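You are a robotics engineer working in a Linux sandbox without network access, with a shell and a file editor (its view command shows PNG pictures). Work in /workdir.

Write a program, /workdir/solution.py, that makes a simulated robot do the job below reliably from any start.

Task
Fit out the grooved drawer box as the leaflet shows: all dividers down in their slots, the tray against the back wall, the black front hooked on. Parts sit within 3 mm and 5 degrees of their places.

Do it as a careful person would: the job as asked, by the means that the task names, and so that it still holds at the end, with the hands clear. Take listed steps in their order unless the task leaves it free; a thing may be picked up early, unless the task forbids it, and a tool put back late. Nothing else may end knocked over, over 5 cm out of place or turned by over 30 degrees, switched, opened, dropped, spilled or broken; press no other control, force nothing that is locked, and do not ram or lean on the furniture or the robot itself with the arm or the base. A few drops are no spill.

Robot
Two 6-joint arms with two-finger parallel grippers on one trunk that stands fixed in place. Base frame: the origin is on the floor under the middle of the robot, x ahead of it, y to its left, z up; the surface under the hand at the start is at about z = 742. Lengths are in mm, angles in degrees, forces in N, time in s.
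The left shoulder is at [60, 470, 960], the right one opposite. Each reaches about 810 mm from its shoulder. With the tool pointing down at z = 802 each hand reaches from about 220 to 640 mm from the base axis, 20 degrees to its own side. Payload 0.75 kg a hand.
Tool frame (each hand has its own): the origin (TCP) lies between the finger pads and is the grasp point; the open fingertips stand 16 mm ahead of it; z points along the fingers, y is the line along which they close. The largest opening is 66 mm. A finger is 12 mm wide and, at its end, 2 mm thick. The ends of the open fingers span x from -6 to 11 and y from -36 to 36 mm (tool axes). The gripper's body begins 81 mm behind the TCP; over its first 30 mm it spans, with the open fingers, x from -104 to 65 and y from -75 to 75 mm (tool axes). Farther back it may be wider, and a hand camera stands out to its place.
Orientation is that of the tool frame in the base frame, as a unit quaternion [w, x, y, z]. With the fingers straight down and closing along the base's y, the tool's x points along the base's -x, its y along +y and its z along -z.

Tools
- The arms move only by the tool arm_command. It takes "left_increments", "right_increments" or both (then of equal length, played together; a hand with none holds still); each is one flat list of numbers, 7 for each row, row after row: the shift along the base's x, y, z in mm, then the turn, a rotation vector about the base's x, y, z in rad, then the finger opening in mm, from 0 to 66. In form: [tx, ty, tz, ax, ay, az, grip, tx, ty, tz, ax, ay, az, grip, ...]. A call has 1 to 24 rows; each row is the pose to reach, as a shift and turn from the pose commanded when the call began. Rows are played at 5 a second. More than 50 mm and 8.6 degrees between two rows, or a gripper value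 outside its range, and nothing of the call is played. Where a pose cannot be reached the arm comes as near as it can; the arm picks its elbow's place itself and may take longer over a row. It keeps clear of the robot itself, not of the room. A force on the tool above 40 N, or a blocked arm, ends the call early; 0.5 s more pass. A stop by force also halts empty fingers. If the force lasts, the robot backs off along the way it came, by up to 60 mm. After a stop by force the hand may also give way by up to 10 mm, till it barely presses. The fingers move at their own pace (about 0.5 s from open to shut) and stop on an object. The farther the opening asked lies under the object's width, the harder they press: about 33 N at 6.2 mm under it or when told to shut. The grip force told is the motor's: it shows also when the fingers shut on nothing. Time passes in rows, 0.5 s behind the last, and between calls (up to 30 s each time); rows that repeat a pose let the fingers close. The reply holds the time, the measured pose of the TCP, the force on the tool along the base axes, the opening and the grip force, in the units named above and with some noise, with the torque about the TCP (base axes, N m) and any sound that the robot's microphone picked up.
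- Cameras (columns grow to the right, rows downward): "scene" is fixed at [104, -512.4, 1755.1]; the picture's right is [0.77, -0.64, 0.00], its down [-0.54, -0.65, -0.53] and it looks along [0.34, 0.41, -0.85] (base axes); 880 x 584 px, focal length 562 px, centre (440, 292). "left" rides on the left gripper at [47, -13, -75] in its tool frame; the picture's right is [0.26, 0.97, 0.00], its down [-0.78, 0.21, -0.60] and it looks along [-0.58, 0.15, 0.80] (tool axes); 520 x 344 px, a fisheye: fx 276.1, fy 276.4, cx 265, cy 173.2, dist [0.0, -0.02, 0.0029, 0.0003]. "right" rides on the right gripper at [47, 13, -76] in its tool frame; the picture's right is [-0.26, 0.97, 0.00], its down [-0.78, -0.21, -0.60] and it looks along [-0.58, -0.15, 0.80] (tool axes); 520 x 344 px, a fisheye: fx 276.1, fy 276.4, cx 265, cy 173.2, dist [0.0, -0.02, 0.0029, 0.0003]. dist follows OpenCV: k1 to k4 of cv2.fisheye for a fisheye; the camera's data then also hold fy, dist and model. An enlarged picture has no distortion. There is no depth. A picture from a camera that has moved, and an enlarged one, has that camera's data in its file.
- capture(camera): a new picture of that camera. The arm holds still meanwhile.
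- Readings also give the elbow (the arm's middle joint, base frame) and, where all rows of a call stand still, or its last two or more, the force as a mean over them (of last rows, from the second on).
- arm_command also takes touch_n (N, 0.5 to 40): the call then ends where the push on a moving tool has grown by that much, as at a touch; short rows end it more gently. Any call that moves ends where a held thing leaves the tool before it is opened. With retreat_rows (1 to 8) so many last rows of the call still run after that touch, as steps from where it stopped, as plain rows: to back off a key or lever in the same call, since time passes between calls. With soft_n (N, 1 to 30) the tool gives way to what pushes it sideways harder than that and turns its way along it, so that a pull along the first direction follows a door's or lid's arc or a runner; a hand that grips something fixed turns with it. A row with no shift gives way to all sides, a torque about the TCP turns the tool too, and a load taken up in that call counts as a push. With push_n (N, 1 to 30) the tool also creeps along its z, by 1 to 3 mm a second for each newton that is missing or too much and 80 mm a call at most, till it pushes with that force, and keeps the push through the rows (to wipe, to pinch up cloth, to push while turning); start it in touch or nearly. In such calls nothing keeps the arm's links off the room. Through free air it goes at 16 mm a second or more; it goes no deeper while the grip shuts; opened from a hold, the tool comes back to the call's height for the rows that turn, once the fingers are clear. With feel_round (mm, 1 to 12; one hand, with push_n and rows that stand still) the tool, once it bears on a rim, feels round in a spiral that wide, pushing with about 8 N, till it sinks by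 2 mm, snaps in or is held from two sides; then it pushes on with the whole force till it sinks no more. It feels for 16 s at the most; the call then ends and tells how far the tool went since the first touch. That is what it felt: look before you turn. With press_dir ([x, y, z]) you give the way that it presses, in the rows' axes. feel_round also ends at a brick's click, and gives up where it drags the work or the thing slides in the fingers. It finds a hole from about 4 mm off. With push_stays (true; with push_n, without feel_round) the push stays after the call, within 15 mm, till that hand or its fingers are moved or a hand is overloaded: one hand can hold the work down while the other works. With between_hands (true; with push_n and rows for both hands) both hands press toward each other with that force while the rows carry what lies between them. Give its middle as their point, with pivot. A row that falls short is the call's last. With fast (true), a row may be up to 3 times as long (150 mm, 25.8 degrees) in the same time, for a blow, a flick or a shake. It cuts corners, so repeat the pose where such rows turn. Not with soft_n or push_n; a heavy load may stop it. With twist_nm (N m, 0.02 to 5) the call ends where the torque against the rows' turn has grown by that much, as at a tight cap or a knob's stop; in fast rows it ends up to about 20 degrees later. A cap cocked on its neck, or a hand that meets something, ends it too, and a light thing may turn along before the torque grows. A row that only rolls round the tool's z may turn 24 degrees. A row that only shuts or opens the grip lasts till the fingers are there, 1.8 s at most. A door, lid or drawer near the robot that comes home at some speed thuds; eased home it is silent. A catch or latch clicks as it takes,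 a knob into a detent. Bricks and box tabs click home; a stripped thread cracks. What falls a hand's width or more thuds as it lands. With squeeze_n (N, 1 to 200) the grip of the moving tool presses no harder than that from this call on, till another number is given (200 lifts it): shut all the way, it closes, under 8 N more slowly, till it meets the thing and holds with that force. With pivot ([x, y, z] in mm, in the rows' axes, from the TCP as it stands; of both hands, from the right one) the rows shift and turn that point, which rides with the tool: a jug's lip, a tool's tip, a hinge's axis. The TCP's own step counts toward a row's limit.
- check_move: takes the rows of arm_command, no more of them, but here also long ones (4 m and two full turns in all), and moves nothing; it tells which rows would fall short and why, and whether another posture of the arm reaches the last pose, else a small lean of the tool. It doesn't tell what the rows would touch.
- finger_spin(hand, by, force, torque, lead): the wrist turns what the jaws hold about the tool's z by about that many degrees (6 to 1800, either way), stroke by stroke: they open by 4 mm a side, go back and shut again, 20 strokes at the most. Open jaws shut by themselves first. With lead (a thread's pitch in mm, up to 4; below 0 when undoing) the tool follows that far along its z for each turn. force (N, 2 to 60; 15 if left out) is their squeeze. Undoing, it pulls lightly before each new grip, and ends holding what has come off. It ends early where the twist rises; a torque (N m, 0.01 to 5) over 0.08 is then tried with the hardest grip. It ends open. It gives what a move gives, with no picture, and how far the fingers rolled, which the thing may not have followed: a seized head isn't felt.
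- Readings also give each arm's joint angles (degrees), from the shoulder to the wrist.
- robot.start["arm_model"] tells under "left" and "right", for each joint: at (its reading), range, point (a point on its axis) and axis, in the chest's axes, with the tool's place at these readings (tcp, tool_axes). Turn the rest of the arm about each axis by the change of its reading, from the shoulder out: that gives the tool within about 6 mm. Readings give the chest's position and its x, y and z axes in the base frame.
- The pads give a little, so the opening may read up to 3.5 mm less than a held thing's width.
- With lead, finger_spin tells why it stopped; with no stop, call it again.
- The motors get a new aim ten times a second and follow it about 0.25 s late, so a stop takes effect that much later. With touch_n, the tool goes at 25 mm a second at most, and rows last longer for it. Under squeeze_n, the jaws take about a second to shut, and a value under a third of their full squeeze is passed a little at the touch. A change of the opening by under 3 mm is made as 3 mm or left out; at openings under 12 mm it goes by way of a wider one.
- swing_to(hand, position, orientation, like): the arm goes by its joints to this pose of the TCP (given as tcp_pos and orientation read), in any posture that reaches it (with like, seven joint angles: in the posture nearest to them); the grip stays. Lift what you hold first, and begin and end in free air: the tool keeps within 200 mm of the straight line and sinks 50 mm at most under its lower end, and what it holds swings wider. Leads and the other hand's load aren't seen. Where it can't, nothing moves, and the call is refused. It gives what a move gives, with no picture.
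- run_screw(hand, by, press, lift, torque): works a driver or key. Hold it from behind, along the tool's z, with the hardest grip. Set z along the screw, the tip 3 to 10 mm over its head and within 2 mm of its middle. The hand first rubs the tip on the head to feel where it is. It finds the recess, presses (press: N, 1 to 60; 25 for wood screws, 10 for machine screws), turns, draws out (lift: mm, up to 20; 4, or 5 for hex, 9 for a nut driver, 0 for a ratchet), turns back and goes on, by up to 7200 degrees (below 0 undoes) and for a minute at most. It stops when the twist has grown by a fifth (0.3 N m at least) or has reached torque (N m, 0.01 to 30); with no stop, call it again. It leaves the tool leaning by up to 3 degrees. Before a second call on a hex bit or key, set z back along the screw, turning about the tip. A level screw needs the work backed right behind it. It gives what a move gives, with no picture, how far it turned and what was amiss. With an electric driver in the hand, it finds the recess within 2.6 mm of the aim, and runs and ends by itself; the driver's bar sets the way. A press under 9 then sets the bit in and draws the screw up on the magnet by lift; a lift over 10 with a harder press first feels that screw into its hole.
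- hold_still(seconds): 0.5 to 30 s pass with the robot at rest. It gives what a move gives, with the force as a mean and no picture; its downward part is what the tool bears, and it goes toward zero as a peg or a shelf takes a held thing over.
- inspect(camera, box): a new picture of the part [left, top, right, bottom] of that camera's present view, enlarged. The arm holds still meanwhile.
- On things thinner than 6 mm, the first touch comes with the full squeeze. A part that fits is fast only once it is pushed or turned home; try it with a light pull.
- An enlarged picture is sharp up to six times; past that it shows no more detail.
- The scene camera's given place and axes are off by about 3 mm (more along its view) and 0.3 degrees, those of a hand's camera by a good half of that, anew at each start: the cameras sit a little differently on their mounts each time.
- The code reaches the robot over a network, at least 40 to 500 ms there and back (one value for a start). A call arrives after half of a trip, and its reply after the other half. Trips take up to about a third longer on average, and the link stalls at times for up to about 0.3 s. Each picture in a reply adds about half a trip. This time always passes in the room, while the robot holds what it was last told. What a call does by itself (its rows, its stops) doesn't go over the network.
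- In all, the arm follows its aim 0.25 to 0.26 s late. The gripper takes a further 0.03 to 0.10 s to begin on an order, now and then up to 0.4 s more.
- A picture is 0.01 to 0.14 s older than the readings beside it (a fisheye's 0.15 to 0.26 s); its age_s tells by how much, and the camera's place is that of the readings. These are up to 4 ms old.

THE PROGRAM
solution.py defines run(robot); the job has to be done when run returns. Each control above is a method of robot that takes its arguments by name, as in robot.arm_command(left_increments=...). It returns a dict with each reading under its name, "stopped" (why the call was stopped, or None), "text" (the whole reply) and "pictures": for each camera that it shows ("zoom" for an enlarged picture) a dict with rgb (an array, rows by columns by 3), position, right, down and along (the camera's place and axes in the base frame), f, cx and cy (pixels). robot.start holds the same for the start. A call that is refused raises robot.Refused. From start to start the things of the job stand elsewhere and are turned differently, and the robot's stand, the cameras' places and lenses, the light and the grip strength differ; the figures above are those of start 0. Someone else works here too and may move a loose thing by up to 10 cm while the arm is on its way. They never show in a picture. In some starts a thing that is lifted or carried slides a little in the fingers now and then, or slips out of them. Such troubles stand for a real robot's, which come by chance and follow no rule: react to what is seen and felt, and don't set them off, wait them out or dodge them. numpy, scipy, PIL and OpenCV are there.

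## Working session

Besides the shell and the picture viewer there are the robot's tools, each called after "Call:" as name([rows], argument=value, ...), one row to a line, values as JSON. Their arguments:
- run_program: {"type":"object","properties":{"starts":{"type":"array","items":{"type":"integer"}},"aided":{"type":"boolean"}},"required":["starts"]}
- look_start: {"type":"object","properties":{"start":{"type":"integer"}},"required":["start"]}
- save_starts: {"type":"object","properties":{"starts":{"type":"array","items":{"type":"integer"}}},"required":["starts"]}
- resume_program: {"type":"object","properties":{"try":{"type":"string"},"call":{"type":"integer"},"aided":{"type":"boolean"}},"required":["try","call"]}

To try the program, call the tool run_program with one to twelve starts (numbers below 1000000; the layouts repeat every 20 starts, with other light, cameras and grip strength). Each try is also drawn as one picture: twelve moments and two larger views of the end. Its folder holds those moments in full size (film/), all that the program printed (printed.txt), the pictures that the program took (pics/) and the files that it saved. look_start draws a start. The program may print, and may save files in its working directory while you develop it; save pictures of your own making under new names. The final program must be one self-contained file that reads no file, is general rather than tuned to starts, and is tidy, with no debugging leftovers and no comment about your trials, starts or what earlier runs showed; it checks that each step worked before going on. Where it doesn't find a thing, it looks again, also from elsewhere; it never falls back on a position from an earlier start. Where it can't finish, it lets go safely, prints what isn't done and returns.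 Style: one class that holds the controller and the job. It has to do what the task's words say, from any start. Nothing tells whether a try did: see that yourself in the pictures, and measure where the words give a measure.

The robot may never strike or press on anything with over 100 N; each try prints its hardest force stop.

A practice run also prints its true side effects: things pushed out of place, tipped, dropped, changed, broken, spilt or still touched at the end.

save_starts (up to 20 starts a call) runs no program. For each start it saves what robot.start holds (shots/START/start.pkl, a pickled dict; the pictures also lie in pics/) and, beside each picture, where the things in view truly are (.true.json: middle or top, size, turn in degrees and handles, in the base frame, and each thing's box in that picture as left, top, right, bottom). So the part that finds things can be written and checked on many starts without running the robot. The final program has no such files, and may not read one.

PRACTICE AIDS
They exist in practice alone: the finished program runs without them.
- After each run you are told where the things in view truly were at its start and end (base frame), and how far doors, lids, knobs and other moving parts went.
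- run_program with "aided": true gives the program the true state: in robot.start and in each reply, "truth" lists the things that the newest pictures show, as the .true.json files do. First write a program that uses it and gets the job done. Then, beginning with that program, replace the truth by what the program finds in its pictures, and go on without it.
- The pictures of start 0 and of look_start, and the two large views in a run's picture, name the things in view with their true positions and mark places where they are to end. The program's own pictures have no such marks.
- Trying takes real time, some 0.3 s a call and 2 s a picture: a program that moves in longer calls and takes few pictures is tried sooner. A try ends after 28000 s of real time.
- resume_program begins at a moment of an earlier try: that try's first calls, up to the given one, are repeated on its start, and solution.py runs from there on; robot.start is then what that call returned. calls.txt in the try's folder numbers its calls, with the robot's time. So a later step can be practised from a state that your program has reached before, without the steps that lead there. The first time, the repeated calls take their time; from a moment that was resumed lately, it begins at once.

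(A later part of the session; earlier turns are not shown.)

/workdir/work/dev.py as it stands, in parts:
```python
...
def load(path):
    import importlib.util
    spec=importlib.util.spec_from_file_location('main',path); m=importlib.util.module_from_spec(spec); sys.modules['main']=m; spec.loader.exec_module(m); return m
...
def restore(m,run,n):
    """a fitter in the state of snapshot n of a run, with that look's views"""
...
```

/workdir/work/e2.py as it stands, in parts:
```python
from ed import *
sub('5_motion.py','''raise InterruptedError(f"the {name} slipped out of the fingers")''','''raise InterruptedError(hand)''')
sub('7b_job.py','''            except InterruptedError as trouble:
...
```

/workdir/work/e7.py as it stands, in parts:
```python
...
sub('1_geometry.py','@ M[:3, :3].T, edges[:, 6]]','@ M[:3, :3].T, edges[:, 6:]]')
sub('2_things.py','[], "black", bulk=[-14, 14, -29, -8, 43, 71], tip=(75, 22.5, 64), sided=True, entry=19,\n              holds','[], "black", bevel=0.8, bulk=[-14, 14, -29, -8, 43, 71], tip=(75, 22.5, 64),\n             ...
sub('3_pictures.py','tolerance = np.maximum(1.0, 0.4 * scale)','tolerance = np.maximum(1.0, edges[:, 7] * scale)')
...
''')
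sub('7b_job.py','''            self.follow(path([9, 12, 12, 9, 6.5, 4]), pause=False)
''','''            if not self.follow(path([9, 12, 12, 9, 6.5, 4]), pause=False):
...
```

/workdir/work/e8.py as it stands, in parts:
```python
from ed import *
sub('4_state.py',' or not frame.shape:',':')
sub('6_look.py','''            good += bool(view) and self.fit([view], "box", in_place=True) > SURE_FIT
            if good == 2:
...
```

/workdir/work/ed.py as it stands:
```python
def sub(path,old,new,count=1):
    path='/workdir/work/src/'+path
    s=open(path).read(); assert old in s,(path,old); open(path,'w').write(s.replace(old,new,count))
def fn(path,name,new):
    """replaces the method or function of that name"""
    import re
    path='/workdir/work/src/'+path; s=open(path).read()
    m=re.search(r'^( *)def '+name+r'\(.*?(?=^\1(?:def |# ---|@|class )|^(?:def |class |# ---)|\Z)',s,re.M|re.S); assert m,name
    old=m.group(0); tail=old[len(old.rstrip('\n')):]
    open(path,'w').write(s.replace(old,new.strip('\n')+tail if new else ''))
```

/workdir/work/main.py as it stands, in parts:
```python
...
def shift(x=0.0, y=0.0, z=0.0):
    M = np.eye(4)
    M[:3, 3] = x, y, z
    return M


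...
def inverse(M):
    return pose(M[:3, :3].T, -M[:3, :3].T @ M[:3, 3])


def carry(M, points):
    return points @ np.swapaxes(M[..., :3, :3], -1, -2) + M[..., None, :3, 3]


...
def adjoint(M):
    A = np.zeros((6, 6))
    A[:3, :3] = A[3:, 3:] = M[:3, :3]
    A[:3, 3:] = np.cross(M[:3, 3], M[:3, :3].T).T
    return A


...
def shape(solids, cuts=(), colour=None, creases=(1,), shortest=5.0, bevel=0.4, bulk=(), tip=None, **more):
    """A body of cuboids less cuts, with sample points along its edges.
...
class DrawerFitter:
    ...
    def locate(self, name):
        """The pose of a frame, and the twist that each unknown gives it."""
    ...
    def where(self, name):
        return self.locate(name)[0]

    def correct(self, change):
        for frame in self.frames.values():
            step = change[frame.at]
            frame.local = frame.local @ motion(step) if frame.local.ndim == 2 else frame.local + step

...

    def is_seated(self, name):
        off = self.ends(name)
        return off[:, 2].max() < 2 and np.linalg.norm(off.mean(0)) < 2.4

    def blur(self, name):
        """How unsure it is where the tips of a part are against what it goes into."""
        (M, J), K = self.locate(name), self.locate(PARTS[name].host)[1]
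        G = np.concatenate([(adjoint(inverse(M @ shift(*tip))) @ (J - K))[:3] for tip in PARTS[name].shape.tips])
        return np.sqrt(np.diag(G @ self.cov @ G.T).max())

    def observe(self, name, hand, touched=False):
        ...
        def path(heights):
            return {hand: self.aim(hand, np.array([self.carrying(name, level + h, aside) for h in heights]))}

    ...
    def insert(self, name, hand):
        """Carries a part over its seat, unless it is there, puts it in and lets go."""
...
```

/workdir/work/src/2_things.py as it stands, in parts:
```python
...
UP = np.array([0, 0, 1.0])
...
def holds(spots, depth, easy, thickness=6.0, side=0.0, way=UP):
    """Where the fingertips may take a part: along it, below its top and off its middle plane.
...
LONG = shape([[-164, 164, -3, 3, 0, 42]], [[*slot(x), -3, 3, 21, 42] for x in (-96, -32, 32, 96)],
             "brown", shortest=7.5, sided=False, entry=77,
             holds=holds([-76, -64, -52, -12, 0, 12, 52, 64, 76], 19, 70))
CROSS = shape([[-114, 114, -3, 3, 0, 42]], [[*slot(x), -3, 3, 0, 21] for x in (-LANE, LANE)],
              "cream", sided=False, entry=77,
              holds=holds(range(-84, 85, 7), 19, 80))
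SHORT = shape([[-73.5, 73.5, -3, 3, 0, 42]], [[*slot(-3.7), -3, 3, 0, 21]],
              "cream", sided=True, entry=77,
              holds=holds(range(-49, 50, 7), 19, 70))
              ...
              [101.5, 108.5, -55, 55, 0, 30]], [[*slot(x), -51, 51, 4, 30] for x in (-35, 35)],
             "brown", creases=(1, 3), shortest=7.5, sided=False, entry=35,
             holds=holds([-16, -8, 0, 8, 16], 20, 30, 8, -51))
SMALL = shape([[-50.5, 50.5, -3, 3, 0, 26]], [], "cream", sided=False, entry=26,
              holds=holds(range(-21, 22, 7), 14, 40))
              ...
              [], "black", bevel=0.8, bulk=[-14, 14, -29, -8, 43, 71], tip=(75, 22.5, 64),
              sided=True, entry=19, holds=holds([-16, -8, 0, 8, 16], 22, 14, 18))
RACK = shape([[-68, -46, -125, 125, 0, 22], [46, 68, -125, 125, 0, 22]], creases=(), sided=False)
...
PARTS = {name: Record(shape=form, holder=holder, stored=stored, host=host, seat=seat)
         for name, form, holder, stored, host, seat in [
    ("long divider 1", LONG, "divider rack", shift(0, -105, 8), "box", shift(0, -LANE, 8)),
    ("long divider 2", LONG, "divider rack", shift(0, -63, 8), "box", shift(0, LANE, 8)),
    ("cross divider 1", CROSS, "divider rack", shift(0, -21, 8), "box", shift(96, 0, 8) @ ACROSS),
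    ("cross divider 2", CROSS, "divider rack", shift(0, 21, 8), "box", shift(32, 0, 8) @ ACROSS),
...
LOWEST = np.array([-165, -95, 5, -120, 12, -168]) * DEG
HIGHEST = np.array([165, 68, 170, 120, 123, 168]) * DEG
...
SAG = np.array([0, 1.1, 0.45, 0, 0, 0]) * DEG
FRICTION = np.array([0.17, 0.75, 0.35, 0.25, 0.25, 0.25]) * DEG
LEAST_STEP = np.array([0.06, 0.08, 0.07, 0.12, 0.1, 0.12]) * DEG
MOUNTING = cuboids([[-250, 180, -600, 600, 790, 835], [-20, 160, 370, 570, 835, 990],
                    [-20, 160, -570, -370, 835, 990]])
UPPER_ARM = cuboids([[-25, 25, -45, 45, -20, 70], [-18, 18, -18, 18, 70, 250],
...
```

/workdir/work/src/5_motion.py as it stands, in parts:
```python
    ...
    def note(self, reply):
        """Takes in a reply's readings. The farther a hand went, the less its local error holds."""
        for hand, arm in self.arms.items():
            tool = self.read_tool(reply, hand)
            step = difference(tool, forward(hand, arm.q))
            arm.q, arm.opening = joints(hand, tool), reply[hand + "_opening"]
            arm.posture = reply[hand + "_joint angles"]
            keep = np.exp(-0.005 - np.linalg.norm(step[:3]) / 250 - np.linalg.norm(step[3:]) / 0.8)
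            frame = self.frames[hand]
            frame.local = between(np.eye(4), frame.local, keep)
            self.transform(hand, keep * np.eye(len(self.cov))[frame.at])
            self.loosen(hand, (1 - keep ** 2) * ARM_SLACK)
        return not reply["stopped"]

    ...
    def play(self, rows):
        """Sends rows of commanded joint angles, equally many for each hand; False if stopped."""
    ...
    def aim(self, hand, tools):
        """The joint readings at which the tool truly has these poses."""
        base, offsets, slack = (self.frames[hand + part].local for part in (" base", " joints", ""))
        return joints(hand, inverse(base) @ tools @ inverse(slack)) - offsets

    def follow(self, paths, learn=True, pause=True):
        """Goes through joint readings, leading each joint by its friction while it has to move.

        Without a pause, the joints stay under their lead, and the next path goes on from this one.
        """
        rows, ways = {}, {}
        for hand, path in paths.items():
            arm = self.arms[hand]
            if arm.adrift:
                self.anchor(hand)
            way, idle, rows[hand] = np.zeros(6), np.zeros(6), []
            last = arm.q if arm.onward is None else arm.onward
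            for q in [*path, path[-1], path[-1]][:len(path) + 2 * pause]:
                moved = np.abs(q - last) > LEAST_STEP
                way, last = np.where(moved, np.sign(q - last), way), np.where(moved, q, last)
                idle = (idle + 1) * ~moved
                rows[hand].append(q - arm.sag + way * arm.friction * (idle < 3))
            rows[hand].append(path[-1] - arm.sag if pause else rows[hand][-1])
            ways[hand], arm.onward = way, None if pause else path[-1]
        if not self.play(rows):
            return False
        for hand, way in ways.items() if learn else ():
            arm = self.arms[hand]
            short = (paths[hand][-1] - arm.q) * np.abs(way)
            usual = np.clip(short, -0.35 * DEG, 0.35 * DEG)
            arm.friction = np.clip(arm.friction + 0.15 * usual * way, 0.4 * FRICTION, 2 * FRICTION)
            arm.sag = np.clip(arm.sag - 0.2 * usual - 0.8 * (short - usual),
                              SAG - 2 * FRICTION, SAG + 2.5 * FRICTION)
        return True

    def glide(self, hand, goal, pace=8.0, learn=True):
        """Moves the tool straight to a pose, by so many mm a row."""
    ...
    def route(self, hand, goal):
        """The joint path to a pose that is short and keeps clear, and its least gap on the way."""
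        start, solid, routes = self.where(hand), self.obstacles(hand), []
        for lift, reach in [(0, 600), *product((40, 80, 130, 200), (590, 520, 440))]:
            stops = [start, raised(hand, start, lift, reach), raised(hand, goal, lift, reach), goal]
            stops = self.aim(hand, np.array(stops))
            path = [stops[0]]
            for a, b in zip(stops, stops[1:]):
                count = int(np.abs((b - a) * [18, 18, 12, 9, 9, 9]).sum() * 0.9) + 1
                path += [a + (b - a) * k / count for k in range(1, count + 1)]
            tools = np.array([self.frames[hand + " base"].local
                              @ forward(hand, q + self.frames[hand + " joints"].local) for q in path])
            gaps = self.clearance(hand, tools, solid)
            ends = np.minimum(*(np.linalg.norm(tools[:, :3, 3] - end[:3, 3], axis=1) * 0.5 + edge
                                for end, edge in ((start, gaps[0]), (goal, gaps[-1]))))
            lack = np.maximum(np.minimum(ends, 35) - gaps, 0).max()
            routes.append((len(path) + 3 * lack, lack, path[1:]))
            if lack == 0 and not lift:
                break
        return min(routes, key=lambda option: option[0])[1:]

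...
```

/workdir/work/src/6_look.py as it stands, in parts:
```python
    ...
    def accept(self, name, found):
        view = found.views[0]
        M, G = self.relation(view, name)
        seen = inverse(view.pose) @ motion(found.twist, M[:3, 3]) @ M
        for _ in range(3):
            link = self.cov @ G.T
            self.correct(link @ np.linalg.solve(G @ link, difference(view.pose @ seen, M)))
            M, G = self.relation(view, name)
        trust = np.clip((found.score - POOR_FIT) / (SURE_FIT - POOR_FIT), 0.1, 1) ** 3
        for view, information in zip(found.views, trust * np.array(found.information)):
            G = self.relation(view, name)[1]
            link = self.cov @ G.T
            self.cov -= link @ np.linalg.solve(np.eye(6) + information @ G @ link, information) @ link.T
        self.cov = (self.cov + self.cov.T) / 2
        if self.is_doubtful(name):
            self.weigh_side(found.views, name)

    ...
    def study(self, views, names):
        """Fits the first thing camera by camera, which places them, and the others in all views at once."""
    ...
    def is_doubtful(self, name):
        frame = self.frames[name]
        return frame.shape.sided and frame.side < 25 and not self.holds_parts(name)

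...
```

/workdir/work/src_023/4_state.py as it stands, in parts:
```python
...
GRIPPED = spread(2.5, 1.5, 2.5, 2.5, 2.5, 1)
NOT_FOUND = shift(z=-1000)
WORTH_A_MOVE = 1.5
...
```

```bash
cd /workdir/work; for r in ../runs/02[035]_*; do grep -h " offsets " $r/log.txt | sed "s/.*sag/$(basename $r) sag/"; done; cat sagfit.py | head -40
```

```text
020_start42 sag [ 0.03  1.08  0.63  0.07 -0.17  0.1 ] fric [0.13 0.95 0.38 0.25 0.22 0.21]
020_start42 sag [-0.04  1.45  0.35 -0.04  0.07 -0.06] fric [0.16 0.93 0.38 0.23 0.29 0.21]
020_start52 sag [-0.02  1.3   0.43 -0.04 -0.16  0.02] fric [0.19 0.89 0.41 0.34 0.36 0.22]
020_start52 sag [ 0.    1.37  0.47 -0.03  0.08 -0.03] fric [0.18 0.84 0.39 0.2  0.23 0.15]
020_start61 sag [ 0.    1.35  0.26 -0.02 -0.15  0.06] fric [0.16 0.83 0.36 0.11 0.33 0.31]
020_start61 sag [0.14 1.17 0.68 0.   0.   0.31] fric [0.29 0.82 0.45 0.27 0.2  0.35]
020_start65 sag [ 0.03  1.06  0.53 -0.01 -0.04  0.02] fric [0.12 0.76 0.21 0.24 0.26 0.21]
020_start65 sag [-0.01  1.55  0.58  0.01 -0.05  0.01] fric [0.17 0.76 0.48 0.24 0.33 0.19]
020_start77 sag [ 0.    1.19  0.19 -0.05  0.13  0.11] fric [0.15 0.72 0.51 0.2  0.4  0.15]
020_start77 sag [ 0.03  1.55  1.1   0.25 -0.12  0.03] fric [0.24 0.97 0.35 0.16 0.18 0.2 ]
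020_start78 sag [0.   1.21 0.5  0.1  0.03 0.19] fric [0.18 0.68 0.59 0.36 0.4  0.23]
020_start78 sag [-0.04  1.71  0.64 -0.35  0.15 -0.1 ] fric [0.19 0.87 0.26 0.24 0.19 0.1 ]
023_start104 sag [-0.01  1.56  0.47  0.19 -0.11 -0.  ] fric [0.14 0.78 0.38 0.16 0.15 0.17]
023_start104 sag [0.   1.13 0.4  0.01 0.05 0.05] fric [0.17 0.73 0.39 0.24 0.29 0.29]
023_start107 sag [ 0.    0.99  0.3   0.2  -0.03 -0.06] fric [0.21 0.78 0.2  0.18 0.14 0.2 ]
023_start107 sag [-0.1   1.81  1.26 -0.22 -0.46 -0.36] fric [0.26 0.84 0.39 0.44 0.13 0.29]
023_start108 sag [-0.01  1.12  0.53 -0.04  0.    0.1 ] fric [0.17 0.82 0.34 0.27 0.1  0.34]
023_start108 sag [-0.07  1.94  0.73  0.48 -0.08  0.18] fric [0.2  1.01 0.31 0.23 0.29 0.25]
023_start109 sag [-0.01  1.27  0.29  0.    0.21 -0.04] fric [0.17 0.84 0.33 0.3  0.19 0.14]
023_start109 sag [-0.01  1.27  0.58  0.11  0.01 -0.18] fric [0.13 0.79 0.39 0.15 0.18 0.46]
023_start114 sag [-0.01  1.    0.4  -0.02  0.04 -0.07] fric [0.12 0.69 0.43 0.26 0.26 0.24]
023_start114 sag [ 0.05  1.18  0.59 -0.03  0.01  0.05] fric [0.19 0.86 0.49 0.19 0.27 0.2 ]
023_start86 sag [-0.    1.15  0.44  0.02  0.07  0.02] fric [0.18 0.7  0.47 0.13 0.26 0.25]
023_start86 sag [-0.05  1.79  1.14 -0.3  -0.23 -0.08] fric [0.2  1.03 0.37 0.28 0.16 0.19]
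025_start104 sag [0.03 1.03 0.29 0.07 0.12 0.24] fric [0.21 0.73 0.42 0.28 0.24 0.1 ]
025_start104 sag [-0.09  1.86  0.67 -0.35  0.06 -0.2 ] fric [0.15 0.96 0.27 0.1  0.13 0.1 ]
025_start116 sag [ 0.01  1.04  0.38  0.11  0.17 -0.16] fric [0.22 0.72 0.43 0.25 0.2  0.2 ]
025_start116 sag [-0.05  1.84  0.54 -0.47  0.09  0.15] fric [0.2  1.02 0.33 0.26 0.16 0.15]
025_start119 sag [ 0.03  1.2   0.64 -0.1  -0.01 -0.05] fric [0.21 0.82 0.45 0.23 0.29 0.11]
025_start119 sag [ 0.03  2.25 -0.01 -0.24  0.39  0.02] fric [0.2  0.96 0.47 0.35 0.27 0.15]
025_start124 sag [-0.03  1.1   0.52  0.12 -0.14  0.16] fric [0.16 0.69 0.38 0.37 0.23 0.34]
025_start124 sag [-0.1   2.    0.67 -0.37 -0.2  -0.24] fric [0.27 0.55 0.14 0.21 0.12 0.14]
025_start136 sag [-0.11  1.04  0.49  0.04 -0.13  0.04] fric [0.18 0.72 0.42 0.26 0.17 0.2 ]
025_start136 sag [ 0.11  1.82  1.07 -0.45 -0.37 -0.28] fric [0.18 0.88 0.35 0.33 0.18 0.18]
025_start139 sag [-0.02  0.76  0.65  0.16 -0.19  0.19] fric [0.2  0.65 0.5  0.26 0.29 0.14]
025_start139 sag [-0.01  1.86  0.99 -0.25 -0.18 -0.15] fric [0.18 0.86 0.24 0.2  0.1  0.14]
import sys,tape,dev,numpy as np,re
m=dev.load('main.py'); D=m.DEG
W={'front':4,'tray':1.4}
for tag in sys.argv[1:]:
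    run=tape.rundir(tag); calls=tape.pickles(run+'/calls.pkl')
    marks=[(int(a),b) for a,b in re.findall(r'^\[(\d+) t\d+\] (insert .*|pick .*|drag .*|shift_box.*)$',open(run+'/log.txt').read(),re.M)]
    cmd={h:None for h in m.HANDS}; last={h:m.joints(h,m.DrawerFitter.read_tool(calls[0][2],h)) for h in m.HANDS}; rows={h:[] for h in m.HANDS}
    for n,(name,kw,r) in enumerate(calls):
        if not isinstance(r,dict) or 'left_tcp_pos' not in r: continue
        mark=[b for a,b in marks if a<n][-1:] or ['']
        for h in m.HANDS:
            q=m.joints(h,m.DrawerFitter.read_tool(r,h))
            if name=='swing_to' and kw['hand']==h:
                w,x,y,z=kw['orientation']; cmd[h]=m.pose(m.Rotation.from_quat([x,y,z,w]).as_matrix(),kw['position'])
            if name=='arm_command' and h+'_increments' in kw and cmd[h] is not None:
                inc=np.reshape(kw[h+'_increments'],(-1,7)); T=[m.motion(v[:6],cmd[h][:3,3])@cmd[h] for v in inc]; cmd[h]=T[-1]
                Q=m.joints(h,np.array(T))
                if len(Q)>=5 and len(Q)<24 and np.abs(Q[-2]-Q[-3]).max()<.8*D and np.abs(Q[-1]-Q[-2]).max()>.05*D and 'drag' not in mark[0]:
                    way=np.sign(Q[-3]-Q[-1])*(np.abs(Q[-3]-Q[-1])>.03*D)
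                    load=W.get(mark[0].split()[1],0) if mark[0].startswith('insert') and mark[0].endswith(h) and 'divider' not in mark[0] and r[h+'_opening']<20 else 0
                    L=m.links(h,q); tip=m.forward(h,q)[:3,3]; wr=L[4][:3,3]
                    out=lambda p:(p-m.SHOULDER[h])@L[0][:3,0]/1000
                    rows[h].append(np.r_[(q-Q[-1])/D,way,load,out(tip),out(tip)-out(L[2][:3,3]),out(tip)-out(wr),out(wr)])
            last[h]=q
    for h in m.HANDS:
        R=np.array(rows[h])
        for j,arm in (1,13),(2,14),(4,15):
            X=np.c_[np.ones(len(R)),R[:,arm]-(.5,.3,0)[(1,2,4).index(j)],R[:,12]*R[:,arm],-R[:,6+j]]
            w=np.ones(len(R))
            for _ in range(8):
                c=np.linalg.lstsq(X*w[:,None],R[:,j]*w,rcond=None)[0]; e=R[:,j]-X@c; w=1/np.sqrt(1+(e/.25)**2)
            print(tag,h,'joint',j,'n',len(R),(R[:,12]>0).sum(),'const,reach,load,fric',c,'mad',round(1.48*np.median(np.abs(e)),2))
```

```bash
cd /workdir/work; cat > /tmp/e.py <<'EOF'
import sys; sys.path.insert(0,'/workdir/work')
from ed import *
sub('5_motion.py','''        """Takes in a reply's readings. The farther a hand went, the less its local error holds."""''',
'''        """Takes in a reply's readings; tells whether the call ran to its end.

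        The farther a hand went, the less its local error holds.
        """''')
sub('5_motion.py','''        return not reply["stopped"]''','''        return not reply["stopped"] and "out of reach" not in reply["text"]''')
sub('5_motion.py','''            stops = self.aim(hand, np.array(stops))
''','''            stops = self.aim(hand, np.array(stops))
            stops[1:3] = np.clip(stops[1:3], np.minimum(LOWEST + 0.03, stops[::3]), np.maximum(HIGHEST - 0.03, stops[::3]))
''')
sub('5_motion.py','''            arm.friction = np.clip(arm.friction + 0.15 * usual * way, 0.4 * FRICTION, 2 * FRICTION)
            arm.sag = np.clip(arm.sag - 0.2 * usual - 0.8 * (short - usual),
                              SAG - 2 * FRICTION, SAG + 2.5 * FRICTION)
''','''            arm.sag = np.clip(arm.sag - 0.2 * usual - 0.8 * (short - usual),
                              SAG - 2 * FRICTION, SAG + 2.5 * FRICTION)
            least = 0.75 * FRICTION + 0.25 * np.maximum(arm.sag - SAG, 0) * (SAG > 0)
            arm.friction = np.clip(arm.friction + 0.15 * usual * way, least, 2 * FRICTION)
''')
sub('2_things.py','FRICTION = np.array([0.17, 0.75, 0.35,','FRICTION = np.array([0.17, 0.75, 0.38,')
sub('2_things.py','''                    [-20, 160, -570, -370, 835, 990]])''','''                    [-20, 160, -570, -370, 835, 990], [-260, -160, -50, 50, 835, 1700]])''')
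sub('2_things.py','''"brown", shortest=7.5, sided=False, entry=77,''','''"brown", shortest=7.5, sided=False, entry=77, snug=68,''')
sub('2_things.py','''"cream", sided=False, entry=77,''','''"cream", sided=False, entry=77, snug=68,''')
sub('2_things.py','''"cream", sided=True, entry=77,''','''"cream", sided=True, entry=77, snug=17,''')
sub('2_things.py','''sided=False, entry=35,''','''sided=False, entry=35, snug=-np.inf,''')
sub('2_things.py','''sided=False, entry=26,''','''sided=False, entry=26, snug=18,''')
sub('2_things.py','''sided=True, entry=19,''','''sided=True, entry=19, snug=-np.inf,''')
fn('7b_job.py','ends','''
    def offsets(self, name, points):
        """How far points of a part are from their seats: along, across and above."""
        plan = PARTS[name]
        return carry(inverse(self.where(plan.host) @ plan.seat) @ self.where(name), points) - points

    def ends(self, name):
        return self.offsets(name, PARTS[name].shape.tips)

    def levers(self, name, points):
        """How much each unknown adds to these offsets."""
        (M, J), K = self.locate(name), self.locate(PARTS[name].host)[1]
        return np.concatenate([(adjoint(inverse(M @ shift(*point))) @ (J - K))[:3] for point in points])

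    def confine(self, name):
        """A divider that is well down in its slots is off by no more than their play."""
        form, off = PARTS[name].shape, self.ends(name)
        top = off[:, 2].max()
        if top < form.snug and np.abs(off[:, :2]).max() < 8:
            points = np.array([*form.tips, min(form.entry - top, form.height) * UP])
            off = self.offsets(name, points)
            excess = (off - np.clip(off, (-1.3, -0.8, -0.6), (1.3, 0.8, np.inf))).ravel()
            G = self.levers(name, points)[excess != 0]
            link = self.cov @ G.T
            self.correct(-link @ np.linalg.solve(G @ link + 0.01 * np.eye(len(G)), excess[excess != 0]))
''')
fn('7b_job.py','blur','''
    def blur(self, name):
        """How unsure the offsets of a part's tips are."""
        G = self.levers(name, PARTS[name].shape.tips)
        return np.sqrt(np.diag(G @ self.cov @ G.T).max())
''')
fn('7b_job.py','is_seated','''
    def is_seated(self, name):
        off = self.ends(name)
        return off[:, 2].max() < 2 and np.linalg.norm(off.mean(0)) < 2.4 and (name != "tray" or off[:, 1].min() > -1.3)
''')
sub('6_look.py','''        if self.is_doubtful(name):
            self.weigh_side''','''        if name in PARTS:
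            self.confine(name)
        if self.is_doubtful(name):
            self.weigh_side''')
EOF
python3 /tmp/e.py; python3 dev.py; cat > q3.py <<'EOF'
import sys,dev,numpy as np
m=dev.load('main.py')
for n in map(int,sys.argv[2:]):
    f,views,names=dev.restore(m,sys.argv[1],n); f.rest=lambda:None; f.fixtures=f.fixtures
    a=f.ends(names[-1]); s=f.study(views,names); print(n,a.round(1).tolist(),'->',f.ends(names[-1]).round(1).tolist(),round(f.blur(names[-1]),1),s)
EOF
python3 q3.py 025_start116 322 327 329 334 339 360 365 371 391 393 398
L=../runs/025_start139/log.txt; awk '/place short divider 2/{p=1} /place tray/{p=0} p' $L | grep -v "^    #\|run-up\| read " | cut -c1-150
```

```text
322 [[0.2, 0.2, -0.5], [0.2, 0.1, 0.3]] -> [[0.1, 0.3, -0.1], [0.1, 0.2, 0.2]] 1.4 {'box': np.float64(0.79629360107305), 'cross divider 1': np.float64(0.9147213168106775)}
327 [[0.6, 0.5, 0.2], [0.6, 0.1, 0.8]] -> [[0.7, 0.6, 0.1], [0.7, 0.4, 2.1]] 7.0 {'box': np.float64(0.8364036488697992), 'cross divider 1': np.float64(0.918521345442123)}
329 [[-1.6, 0.8, 0.6], [-1.6, 0.5, 2.1]] -> [[-1.4, 0.8, -3.4], [-1.4, 1.0, -2.4]] 2.2 {'box': np.float64(0.8716521764642654), 'cross divider 1': np.float64(0.8726276919559672)}
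334 [[-3.5, 1.0, 0.0], [-3.5, 1.3, 0.5]] -> [[-1.4, 0.8, -0.3], [-1.4, 0.8, -0.6]] 3.0 {'box': np.float64(0.9462737983204206), 'cross divider 1': np.float64(0.8405469378385869)}
339 [[-3.5, 1.1, 0.5], [-3.5, 1.3, -0.7]] -> [[-1.4, 0.8, 0.1], [-1.4, 0.8, -0.3]] 1.1 {'box': np.float64(0.8659431349444849), 'cross divider 1': np.float64(0.927851825074301)}
360 [[-2.8, 0.9, 0.2], [-2.8, 0.6, 0.5]] -> [[-1.3, 0.8, -0.6], [-1.3, 0.8, -0.0]] 3.0 {'box': np.float64(0.8385687240356146), 'cross divider 1': np.float64(0.7931561939231466)}
365 [[-0.2, 1.5, -0.7], [-0.2, 1.0, 0.3]] -> [[0.1, -0.9, -0.7], [0.1, -0.9, -0.7]] 2.3 {'box': np.float64(0.8385325447334535), 'cross divider 1': np.float64(0.8243330189306177)}
371 [[-0.2, -2.5, -0.8], [-0.2, -1.9, -1.3]] -> [[-0.1, -1.0, -1.7], [-0.1, -0.9, -1.0]] 0.6 {'box': np.float64(0.8278944077351339), 'cross divider 1': np.float64(0.9465564611576459)}
391 [[0.0, -1.9, 0.2], [0.0, -2.3, 0.2]] -> [[-1.1, -0.6, -0.8], [-1.1, -0.7, -0.8]] 2.6 {'box': np.float64(0.709695764256129), 'cross divider 1': np.float64(0.7160454843749187)}
393 [[0.1, -2.6, -6.2], [0.1, -3.0, -5.6]] -> [[1.3, -0.4, -0.7], [1.3, -0.4, -0.7]] 3.1 {'box': np.float64(0.844962965563534), 'cross divider 1': np.float64(0.5468571875061485)}
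398 [[1.7, -2.4, -6.1], [1.7, -2.9, -5.4]] -> [[1.3, -0.9, -0.8], [1.3, -1.2, -0.8]] 3.4 {'box': np.float64(0.8673908406395001), 'cross divider 1': np.float64(0.5988246778678998)}
[431 t848] place short divider 2
[431 t848] pick short divider 2
[432 t851] travel left [395. 462. 882.] True
      side short divider 2 5.5
      side short divider 2 6.1
    [442] settle True [-0.9 -0.2  3.8] [-0.06 -0.25 -0.22] F[-0.7, -0.8, -0.5]
    [443] settle True [ 0.6 -0.  -1.6] [0.13 0.08 0.16] F[0.4, 0.1, -4.5]
    [444] jaws left 5.2 33.4N
   pick -> left 1.4s
[445 t883] insert short divider 2 left
[445 t883] travel left [490.  84. 894.]
[448 t898] watch right short divider 2 False
      side short divider 2 7.8
      side short divider 2 9.8
    [453] ends short divider 2 [ -0.1  -0.4 104.3] [ -0.1   0.7 104. ] roll 0.0 grip [-41.2   0.1  20.9] p9.9 r-0.1 y0.0 F[3.5, -3.2, 1.2]
[453 t905] hover short divider 2 left (0, 0.0)
      side short divider 2 10.8
    [457] ends short divider 2 [-1.  -0.3 80.6] [-1.  -0.2 79.1] roll -0.2 grip [-41.2   0.1  20.9] p10.0 r-0.1 y0.0 F[7.7, -5.9, -0.6]
[457 t910] hover short divider 2 left (0.0, 0.0)
[457 t910] pass_level short divider 2 left 77 (0.0, 0.0)
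      side short divider 2 15.7
    [466] ends short divider 2 [ 1.8  1.6 75.3] [ 1.8  1.6 76.9] roll 0.3 grip [-41.2   0.1  20.8] p9.5 r-0.1 y-0.1 F[-1.5, 0.2, 1.7]
[467 t929] watch right short divider 2 True
[467 t929] travel right [ 577. -131.  991.]
      side short divider 2 17.7
      side short divider 2 20.6
    [475] ends short divider 2 [ 2.8  1.1 83.8] [ 2.8  1.3 84.3] roll 0.1 grip [-41.2   0.1  20.8] p9.6 r-0.1 y0.0 F[0.0, -0.4, -0.7]
[476 t955] hover short divider 2 left (0, 0.0)
[476 t955] pass_level short divider 2 left 77 (0, 0.0)
      side short divider 2 23.3
    [483] ends short divider 2 [ 0.6  0.2 73.5] [ 0.6 -0.4 75.5] roll 0.2 grip [-41.3   0.   20.9] p9.0 r-0.1 y0.0 F[4.2, -2.8, 1.1]
[484 t969] watch right short divider 2 True
[484 t969] travel right [ 250.   32. 1056.]
      side short divider 2 26.9
    [492] ends short divider 2 [ 0.6  1.  82.9] [ 0.6  1.3 83.3] roll 0.2 grip [-41.3   0.   21. ] p9.0 r-0.1 y0.0 F[-2.6, 0.8, 0.3]
[493 t994] hover short divider 2 left (np.float64(-0.4), 0.0)
[493 t994] pass_level short divider 2 left 77 (np.float64(-0.4), 0.0)
    [498] ends short divider 2 [ 0.8  1.6 75.1] [ 0.8  0.6 75.9] roll 0.5 grip [-41.3  -0.   20.8] p8.8 r-0.1 y-0.0 F[2.2, -2.1, 0.4]
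[499 t1003] watch right short divider 2 True
[499 t1003] travel right [ 576. -129.  987.]
    [507] ends short divider 2 [ 0.4  1.4 81.6] [ 0.3  2.2 81.6] roll 0.1 grip [-41.3  -0.   20.8] p9.0 r-0.1 y0.0 F[-0.6, 0.1, -0.5]
[508 t1028] hover short divider 2 left (-0.5, 0.0)
[508 t1028] pass_level short divider 2 left 77 (-0.5, 0.0)
    [515] ends short divider 2 [-1.  -0.1 72.3] [-1.   0.  72.6] roll 0.2 grip [-41.1   0.1  20.9] p9.0 r-0.1 y0.1 F[-4.5, 3.8, -2.5]
    [519] ends short divider 2 [ 0.7  1.6 71.9] [ 0.7  0.2 73.2] roll 0.6 grip [-41.1   0.   20.6] p9.0 r-0.1 y-0.0 F[5.3, -4.4, 0.8]
[520 t1048] watch right short divider 2 True
[520 t1048] travel right [ 249.   33. 1051.]
    [528] ends short divider 2 [ 0.4  0.9 78.7] [ 0.4  0.9 78.8] roll 0.1 grip [-41.2   0.   20.8] p9.0 r-0.1 y-0.0 F[-0.8, 1.5, 0.0]
[529 t1072] hover short divider 2 left (0, 0.0)
    [534] ends short divider 2 [-0.4  0.2 85. ] [-0.4  0.6 84.6] roll -0.1 grip [-41.2  -0.1  21. ] p9.0 r-0.1 y0.0 F[11.0, -9.3, -1.1]
[534 t1079] pass_level short divider 2 left 77 (0, 0.0)
    [542] ends short divider 2 [-0.2  0.9 69.4] [-0.2  0.4 69.2] roll 0.0 grip [-41.2  -0.   21.5] p8.9 r-0.1 y-0.0 F[-6.7, 6.5, -1.1]
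    [546] ends short divider 2 [ 0.7  1.1 56.3] [ 0.7  0.4 56.8] roll 0.1 grip [-41.1  -0.   21.1] p8.9 r0.0 y-0.2 F[-5.3, 3.8, -0.7]
    [550] ends short divider 2 [ 0.9  0.4 41.2] [ 0.9  0.4 41.9] roll 0.1 grip [-41.3  -0.   21. ] p8.7 r-0.1 y-0.2 F[3.3, -2.7, -1.3]
    [554] ends short divider 2 [-0.1  0.3 27.7] [-0.1 -0.4 27.5] roll 0.1 grip [-41.2  -0.1  21.3] p8.8 r-0.1 y-0.2 F[-7.0, 7.0, -0.9]
    [558] ends short divider 2 [ 0.8  2.2 18. ] [ 0.7  0.8 19.6] roll 0.4 grip [-41.   -0.1  20.5] p8.5 r0.0 y-0.3 F[3.2, -2.7, 2.4]
    [562] ends short divider 2 [0.2 0.2 3.3] [0.2 0.1 3.4] roll -0.1 grip [-41.2  -0.1  21.2] p8.4 r-0.1 y-0.2 F[-2.2, 3.2, -1.3]
    [567] ends short divider 2 [ 0.6  0.6 -0.1] [0.6 0.2 0.3] roll 0.3 grip [-42.   -1.4  90. ] p8.4 r-0.7 y-0.3 F[-4.1, 4.2, -2.6]
   insert -> None 25.1s
```

```bash
cd /workdir/work; L=../runs/025_start136/log.txt; awk '/place long divider 1/{p=1} /place cross divider 1/{p=0} p' $L | grep -v "^    #\|run-up\| read " | cut -c1-150
```

```text
[45 t141] place long divider 1
[45 t141] drag 9 to [404.  57.] -170
[45 t141] travel left [388. 147. 918.] True
[51 t177] travel right [ 480. -105.  918.] False
    [62] settle True [-1.   0.4  0.3] [ 0.02 -0.01  0.13] F[-3.3, 2.5, -1.9]
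    [63] settle True [0.7 0.3 0.3] [-0.   -0.08  0.1 ] F[-3.3, 2.6, -1.9]
    [64] jaws left 11.9 33.1N
    [68] settle True [ 0.4  0.8 -2.3] [ 0.02 -0.    0.03] F[-0.7, -2.6, -2.2]
    [69] settle True [-0.4  0.2 -1.5] [-0.   -0.01  0.05] F[3.6, 2.8, -1.5]
    [70] jaws right 11.9 32.7N
   drag -> None 2.3s
[79 t233] pick long divider 1
[79 t233] travel left [503. 260. 882.] True
    [88] settle True [ 1.1 -1.1  0.1] [-0.09 -0.15 -0.02] F[3.2, -0.9, -1.6]
    [89] settle True [ 0.  -0.3  1.3] [ 0.01 -0.08  0.15] F[3.3, -1.9, -0.7]
    [90] jaws left 4.9 32.7N
STOPPED 91 arm_command stopped in row 6 (left hand): the held thing left the tool; the commanded pose is now the measured one
[93 t260] anchor left
[95 t264] seek long divider 1
[96 t266] travel left [ 252.  297. 1191.]
[100 t280] travel right [ 544.   -2. 1094.]
   seek -> divider rack False [501. 260. 769.] tilt 0 truth long divider [497.0, 260.0, 769.0] 0 3.5s
[109 t294] pick long divider 1
[109 t294] travel left [502. 261. 882.] True
    [119] settle True [ 1.6 -0.1  0.8] [-0.09 -0.09  0.01] F[3.9, -1.6, -0.9]
    [120] settle True [-0.6  0.2  0.9] [0.03 0.1  0.18] F[0.6, -0.1, -1.2]
    [121] jaws left 4.9 33.3N
STOPPED 122 arm_command stopped in row 10 (left hand): the held thing left the tool; the commanded pose is now the measured one
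[124 t328] anchor left
[126 t331] seek long divider 1
[127 t333] travel left [ 547.  294. 1096.]
[129 t340] travel right [ 206.   77. 1124.]
   seek -> divider rack False [501. 261. 769.] tilt 0 truth long divider [497.0, 261.0, 769.0] 0 4.0s
[140 t365] pick long divider 1
[140 t365] travel left [501. 262. 882.] True
    [150] settle True [ 1.3 -1.3  0.2] [-0.12 -0.02 -0.15] F[8.7, -4.4, -1.7]
    [151] settle True [-0.5 -0.2  0.5] [-0.12  0.05  0.02] F[1.1, -0.7, -0.2]
    [152] jaws left 4.9 32.8N
   pick -> left 0.9s
[153 t396] insert long divider 1 left
[153 t396] travel left [403.  90. 896.]
[155 t404] watch right long divider 1 False
[155 t404] travel right [ 316.  -42. 1150.]
    [163] ends long divider 1 [  0.6   0.5 107. ] [  0.6   0.6 105.7] roll -0.4 grip [ 0.3 -0.2 25.9] p0.1 r0.2 y0.2 F[-4.5, 4.7, -0.3]
[163 t417] hover long divider 1 left (0, 0.0)
    [168] ends long divider 1 [ 0.3  0.8 86.9] [ 0.3 -0.1 87.1] roll -0.1 grip [ 0.3 -0.3 25.9] p0.1 r0.2 y0.1 F[1.9, -3.6, 0.7]
[168 t421] hover long divider 1 left (0.0, 0.0)
[168 t421] pass_level long divider 1 left 77 (0.0, 0.0)
    [178] ends long divider 1 [ 0.1 -1.1 67.9] [ 0.1 -0.6 68.8] roll -0.1 grip [ 0.2 -0.3 26.2] p0.1 r0.2 y0.2 F[0.5, -2.1, -1.5]
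    [183] ends long divider 1 [ 0.5 -1.2 49.7] [ 0.5 -0.7 50.1] roll -0.3 grip [ 0.4 -0.2 26.3] p0.1 r0.2 y0.2 F[1.7, -1.5, -3.0]
    [188] ends long divider 1 [-0.3 -0.1 33. ] [-0.3 -0.3 33. ] roll -0.2 grip [ 0.3 -0.  26.4] p0.2 r0.2 y0.1 F[-0.5, 1.4, -1.6]
    [193] ends long divider 1 [-0.8 -0.6 15.6] [-0.8 -0.3 15.6] roll -0.1 grip [ 0.4 -0.1 26.2] p0.2 r0.2 y0.1 F[4.3, -4.2, -1.9]
    [198] ends long divider 1 [-0.6 -0.2 -0.2] [-0.6 -0.4 -0.4] roll -0.0 grip [ 0.3 -0.1 26.5] p0.2 r0.1 y0.0 F[2.4, -3.0, 2.6]
    [204] ends long divider 1 [-0.5 -0.1 -0.2] [-0.5 -0.1 -0.2] roll 0.1 grip [ 0.2 -0.4 95.6] p0.3 r-0.2 y0.1 F[-4.0, 5.2, -2.4]
   insert -> None 8.7s
[204 t464] place long divider 2
[204 t464] pick long divider 2
[205 t468] travel left [494. 304. 882.] True
    [214] settle True [0.4 0.3 0.7] [ 0.08  0.25 -0.03] F[-1.9, 0.9, -1.6]
    [215] settle True [-0.3  0.6  0.7] [-0.03  0.1   0.14] F[-2.9, 1.5, -1.3]
    [216] jaws left 4.9 32.7N
   pick -> left 1.3s
[217 t490] insert long divider 2 left
[217 t490] travel left [400.  15. 897.]
      route lack 20 rows 45 gaps 49 15@42 21
[217 t490] travel right [  79. -692. 1020.]
[223 t523] watch right long divider 2 False
[223 t523] travel right [ 397. -129. 1154.]
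    [233] ends long divider 2 [  1.1  -0.  100.4] [  1.1   1.1 106.7] roll -0.3 grip [12.1 -0.2 26.2] p-11.1 r0.2 y0.1 F[-0.1, -0.6, -0.2]
[233 t548] hover long divider 2 left (0, 0.0)
    [238] ends long divider 2 [-0.2  0.4 86. ] [-0.2  0.5 85.4] roll 0.2 grip [12.1 -0.1 26.2] p-11.1 r0.2 y0.1 F[0.6, -0.6, -1.2]
[238 t552] hover long divider 2 left (0.0, 0.0)
[238 t552] pass_level long divider 2 left 77 (0.0, 0.0)
    [247] ends long divider 2 [-0.1  0.2 68.6] [-0.1 -0.4 73.4] roll -0.0 grip [12.1 -0.2 26.1] p-11.9 r0.2 y-0.0 F[3.1, -3.7, 0.2]
[248 t568] watch right long divider 2 True
[248 t568] travel right [ 298. -152. 1082.]
    [256] ends long divider 2 [ 0.5 -0.3 71.7] [ 0.4 -0.3 73.2] roll 0.0 grip [12.  -0.2 26.2] p-12.0 r0.2 y0.0 F[4.0, -5.1, -2.1]
[257 t584] hover long divider 2 left (np.float64(-0.4), 0.0)
    [263] ends long divider 2 [ 0.8 -1.  84.9] [ 0.7 -0.1 84.3] roll -0.2 grip [12.  -0.1 26.3] p-11.8 r0.2 y0.2 F[6.5, -11.6, -2.2]
[263 t590] pass_level long divider 2 left 77 (np.float64(-0.4), 0.0)
    [271] ends long divider 2 [-1.5 -0.6 74.6] [-1.5  0.9 67.6] roll 0.2 grip [12.2 -0.  26.4] p-10.6 r0.2 y0.2 F[3.6, -5.0, 0.2]
[272 t603] watch right long divider 2 True
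[272 t603] travel right [ 398. -128. 1124.]
    [280] ends long divider 2 [ 0.7 -0.2 77.6] [ 0.7 -0.3 78. ] roll -0.0 grip [12.2 -0.1 26.4] p-10.6 r0.2 y0.2 F[-0.3, 0.9, -2.2]
[281 t619] hover long divider 2 left (np.float64(0.0), 0.0)
    [287] ends long divider 2 [ 0.1  1.2 87.3] [ 0.1 -0.3 86.5] roll -0.0 grip [12.1 -0.1 26.1] p-10.5 r0.3 y0.1 F[8.4, -13.1, 0.6]
[287 t624] pass_level long divider 2 left 77 (np.float64(0.0), 0.0)
    [293] ends long divider 2 [ 0.  -0.2 69.5] [ 0.   0.1 70.1] roll 0.0 grip [12.2 -0.1 26.3] p-10.5 r0.1 y0.0 F[-0.1, 0.4, -1.1]
    [298] ends long divider 2 [ 0.7 -0.2 64.9] [ 0.7  0.2 64.8] roll 0.2 grip [12.2 -0.  26.5] p-10.6 r-0.0 y0.2 F[2.3, -4.0, 0.2]
    [303] ends long divider 2 [ 0.3 -0.3 50.3] [ 0.3 -0.2 49.8] roll -0.2 grip [12.2  0.  26.8] p-10.6 r0.0 y0.2 F[-2.1, 3.5, -2.8]
    [308] ends long divider 2 [ 0.4 -0.4 36.4] [ 0.4 -0.4 35.7] roll -0.2 grip [12.3 -0.  26.3] p-10.5 r0.2 y0.1 F[1.0, -0.9, -0.8]
    [313] ends long divider 2 [ 0.9 -0.4 21. ] [ 0.9  0.3 21. ] roll -0.0 grip [12.3  0.  26.6] p-10.7 r0.4 y0.1 F[-1.6, 3.4, -1.3]
    [318] ends long divider 2 [ 0.6 -0.3  5.8] [0.6 0.7 5.7] roll 0.2 grip [12.2  0.1 27. ] p-10.7 r0.4 y0.1 F[2.7, -4.6, -0.4]
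    [323] ends long divider 2 [-0.8 -0.6  0. ] [-0.8  1.1  0.1] roll 0.2 grip [12.2  0.2 26.8] p-10.9 r0.4 y0.2 F[4.1, -7.8, -0.6]
    [329] ends long divider 2 [-0.8  0.1 -0.5] [-0.8  0.7 -0.1] roll -0.3 grip [12.2 -2.  96.6] p-11.1 r0.8 y-0.2 F[2.8, -3.9, -1.1]
   insert -> None 19.5s
```

```bash
cd /workdir/work; cat > /tmp/e.py <<'EOF'
import sys; sys.path.insert(0,'/workdir/work')
from ed import *
fn('7b_job.py','confine','''
    def confine(self, name):
        """A divider that is well down in its slots is off by no more than their play."""
        form, off = PARTS[name].shape, self.ends(name)
        top = off[:, 2].max()
        if top > form.snug or np.abs(off[:, :2]).max() > 8:
            return
        points = np.array([*form.tips, min(form.entry - top, form.height) * UP])
        for axis, (low, high) in enumerate([(-1.2, 1.2), (-0.7, 0.7), (-0.6, np.inf)]):
            for point in points[:, None]:
                value, row = self.offsets(name, point)[0, axis], self.levers(name, point)[axis]
                link = self.cov @ row
                variance = row @ link
                self.correct(link * (np.clip(value, low, high) - value) / variance)
                self.cov -= np.outer(link, link) * max(variance - (0.7 * high) ** 2, 0) / variance ** 2
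''')
EOF
python3 /tmp/e.py; python3 dev.py; python3 q3.py 025_start116 322 327 329 334 339 360 365 371 391 393 398;  python3 q3.py 023_start86 371 376 380 634 637 639 688 690
```

```text
322 [[0.2, 0.2, -0.5], [0.2, 0.1, 0.3]] -> [[0.1, 0.3, -0.1], [0.1, 0.2, 0.2]] 0.7 {'box': np.float64(0.79629360107305), 'cross divider 1': np.float64(0.9147213168106775)}
327 [[0.6, 0.5, 0.2], [0.6, 0.1, 0.8]] -> [[0.7, 0.6, 0.1], [0.7, 0.4, 2.1]] 2.0 {'box': np.float64(0.8364036488697992), 'cross divider 1': np.float64(0.918521345442123)}
329 [[-1.6, 0.8, 0.6], [-1.6, 0.5, 2.1]] -> [[-1.7, 0.4, -0.6], [-1.7, 0.6, 1.7]] 1.3 {'box': np.float64(0.8716521764642654), 'cross divider 1': np.float64(0.8726276919559672)}
334 [[-3.5, 1.0, 0.0], [-3.5, 1.3, 0.5]] -> [[-1.4, 0.7, 0.9], [-1.4, 0.6, -0.6]] 2.2 {'box': np.float64(0.9462737983204206), 'cross divider 1': np.float64(0.8405469378385869)}
339 [[-3.5, 1.1, 0.5], [-3.5, 1.3, -0.7]] -> [[-1.3, 0.7, -0.2], [-1.3, 0.7, -0.1]] 1.1 {'box': np.float64(0.8659431349444849), 'cross divider 1': np.float64(0.927851825074301)}
360 [[-2.8, 0.9, 0.2], [-2.8, 0.6, 0.5]] -> [[-1.0, 0.7, 0.2], [-1.0, 0.7, 0.7]] 0.8 {'box': np.float64(0.8385687240356146), 'cross divider 1': np.float64(0.7931561939231466)}
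365 [[-0.2, 1.5, -0.7], [-0.2, 1.0, 0.3]] -> [[0.1, -2.1, -0.5], [0.1, -1.9, -0.5]] 0.7 {'box': np.float64(0.8385325447334535), 'cross divider 1': np.float64(0.8243330189306177)}
371 [[-0.2, -2.5, -0.8], [-0.2, -1.9, -1.3]] -> [[-0.2, -1.9, -0.6], [-0.2, -1.3, -0.5]] 0.6 {'box': np.float64(0.8278944077351339), 'cross divider 1': np.float64(0.9465564611576459)}
391 [[0.0, -1.9, 0.2], [0.0, -2.3, 0.2]] -> [[-0.5, -0.5, -0.8], [-0.5, -1.2, -0.4]] 1.1 {'box': np.float64(0.709695764256129), 'cross divider 1': np.float64(0.7160454843749187)}
393 [[0.1, -2.6, -6.2], [0.1, -3.0, -5.6]] -> [[1.6, -0.3, -0.3], [1.6, -0.6, -0.6]] 0.8 {'box': np.float64(0.844962965563534), 'cross divider 1': np.float64(0.5468571875061485)}
398 [[1.7, -2.4, -6.1], [1.7, -2.9, -5.4]] -> [[1.6, -1.3, -0.1], [1.6, -1.2, -0.7]] 0.9 {'box': np.float64(0.8673908406395001), 'cross divider 1': np.float64(0.5988246778678998)}
371 [[0.0, 0.4, 22.6], [0.0, 1.1, 21.9]] -> [[0.1, 0.5, 22.5], [0.1, 1.1, 21.8]] 5.5 {'box': np.float64(0.8951736906308366), 'cross divider 2': np.float64(0.39356040280514365)}
376 [[-0.6, 1.6, 6.5], [-0.6, 1.3, 5.6]] -> [[-0.9, 0.7, 7.3], [-0.9, 0.7, 4.4]] 1.0 {'box': np.float64(0.9226347967171907), 'cross divider 2': np.float64(0.5111016411454208)}
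380 [[0.6, 0.5, -1.2], [0.6, 0.1, -0.9]] -> [[0.5, 0.3, -0.6], [0.5, 0.2, -0.6]] 1.1 {'box': np.float64(0.9318476890916331), 'cross divider 2': np.float64(0.5478454429098012)}
634 [[0.3, -0.2, 17.4], [0.3, -0.1, 17.5]] -> [[-0.1, 0.7, 17.4], [-0.1, 0.7, 17.2]] 0.8 {'box': np.float64(0.9379805476978021), 'tray': np.float64(0.7748599692572229), 'tray divider 1': np.float64(0.9336419378862482)}
637 [[-0.1, 1.1, -0.7], [-0.1, 1.0, -0.6]] -> [[0.0, 0.9, -0.6], [0.0, 0.9, -0.6]] 2.7 {'box': np.float64(0.9650074674798551), 'tray': np.float64(0.8740128095056792), 'tray divider 1': 0}
639 [[0.0, 0.7, -0.5], [0.0, 0.7, -0.5]] -> [[0.3, 0.4, -0.4], [0.3, 0.3, -0.3]] 2.7 {'box': np.float64(0.8690506264945028), 'tray': np.float64(0.7715144181343497), 'tray divider 1': 0}
688 [[0.3, -0.6, -0.1], [0.3, -0.7, -0.0]] -> [[0.6, -0.2, -0.1], [0.6, -0.2, -0.0]] 2.9 {'box': np.float64(0.8686890629055103), 'tray': np.float64(0.8022648295684243), 'tray divider 2': 0}
690 [[0.4, -0.8, -0.1], [0.4, -0.6, -0.0]] -> [[0.4, -0.5, -0.0], [0.4, -0.3, 0.0]] 2.9 {'box': np.float64(0.812876894737829), 'tray': np.float64(0.7308619082325913), 'tray divider 2': 0}
```

```bash
cd /workdir/work; cat > /tmp/e.py <<'EOF'
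import sys; sys.path.insert(0,'/workdir/work')
from ed import *
fn('7b_job.py','confine','''
    def confine(self, name):
        """A divider that is well down in its slots is off by no more than their play."""
        form, off = PARTS[name].shape, self.ends(name)
        top = off[:, 2].max()
        if top > form.snug or np.abs(off[:, :2]).max() > 8:
            return
        points = np.array([*form.tips, min(form.entry - top, form.height) * UP])
        G, bound = self.levers(name, points), np.zeros(9, bool)
        for _ in range(3):
            off = self.offsets(name, points)
            excess = (off - np.clip(off, *SLOT_LIMITS)).ravel()
            bound |= excess != 0
            link = self.cov @ G[bound].T
            self.correct(-link @ np.linalg.solve(G[bound] @ link + 0.01 * np.eye(bound.sum()), excess[bound]))
        for row, play in zip(G, np.tile(SLOT_LIMITS[1], 3)):
            link = self.cov @ row
            self.cov -= np.outer(link, link) * max(row @ link - (0.7 * play) ** 2, 0) / (row @ link) ** 2
''')
sub('4_state.py','NOT_FOUND =','SLOT_LIMITS = (-1.2, -0.7, -0.6), (1.2, 0.7, np.inf)\nNOT_FOUND =')
EOF
python3 /tmp/e.py; python3 dev.py; python3 q3.py 025_start116 322 327 329 334 339 360 365 371 391 393 398 | cut -c1-110; python3 fits.py 023_start86 366 367 371 372 376 377 634 637 639 -s 1.0
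```

```text
322 [[0.2, 0.2, -0.5], [0.2, 0.1, 0.3]] -> [[0.1, 0.3, -0.1], [0.1, 0.2, 0.2]] 0.7 {'box': np.float64(0.796293
327 [[0.6, 0.5, 0.2], [0.6, 0.1, 0.8]] -> [[0.7, 0.6, 0.1], [0.7, 0.4, 2.1]] 2.0 {'box': np.float64(0.83640364
329 [[-1.6, 0.8, 0.6], [-1.6, 0.5, 2.1]] -> [[-1.2, 0.7, -0.6], [-1.2, 0.7, -0.6]] 1.3 {'box': np.float64(0.87
334 [[-3.5, 1.0, 0.0], [-3.5, 1.3, 0.5]] -> [[-1.2, 0.7, -0.6], [-1.2, 0.7, -0.6]] 2.2 {'box': np.float64(0.94
339 [[-3.5, 1.1, 0.5], [-3.5, 1.3, -0.7]] -> [[-1.2, 0.7, -0.1], [-1.2, 0.7, -0.1]] 1.1 {'box': np.float64(0.8
360 [[-2.8, 0.9, 0.2], [-2.8, 0.6, 0.5]] -> [[-1.1, 0.7, -0.5], [-1.1, 0.7, -0.2]] 0.8 {'box': np.float64(0.83
365 [[-0.2, 1.5, -0.7], [-0.2, 1.0, 0.3]] -> [[0.1, -0.7, -0.6], [0.1, -0.7, -0.6]] 0.7 {'box': np.float64(0.8
371 [[-0.2, -2.5, -0.8], [-0.2, -1.9, -1.3]] -> [[-0.2, -0.7, -0.6], [-0.2, -0.7, -0.6]] 0.6 {'box': np.float6
391 [[0.0, -1.9, 0.2], [0.0, -2.3, 0.2]] -> [[-1.2, -0.5, -0.6], [-1.2, -0.6, -0.6]] 1.1 {'box': np.float64(0.
393 [[0.1, -2.6, -6.2], [0.1, -3.0, -5.6]] -> [[1.2, -0.3, -0.6], [1.2, -0.4, -0.6]] 0.8 {'box': np.float64(0.
398 [[1.7, -2.4, -6.1], [1.7, -2.9, -5.4]] -> [[1.2, -0.7, -0.6], [1.2, -0.7, -0.6]] 0.9 {'box': np.float64(0.
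```

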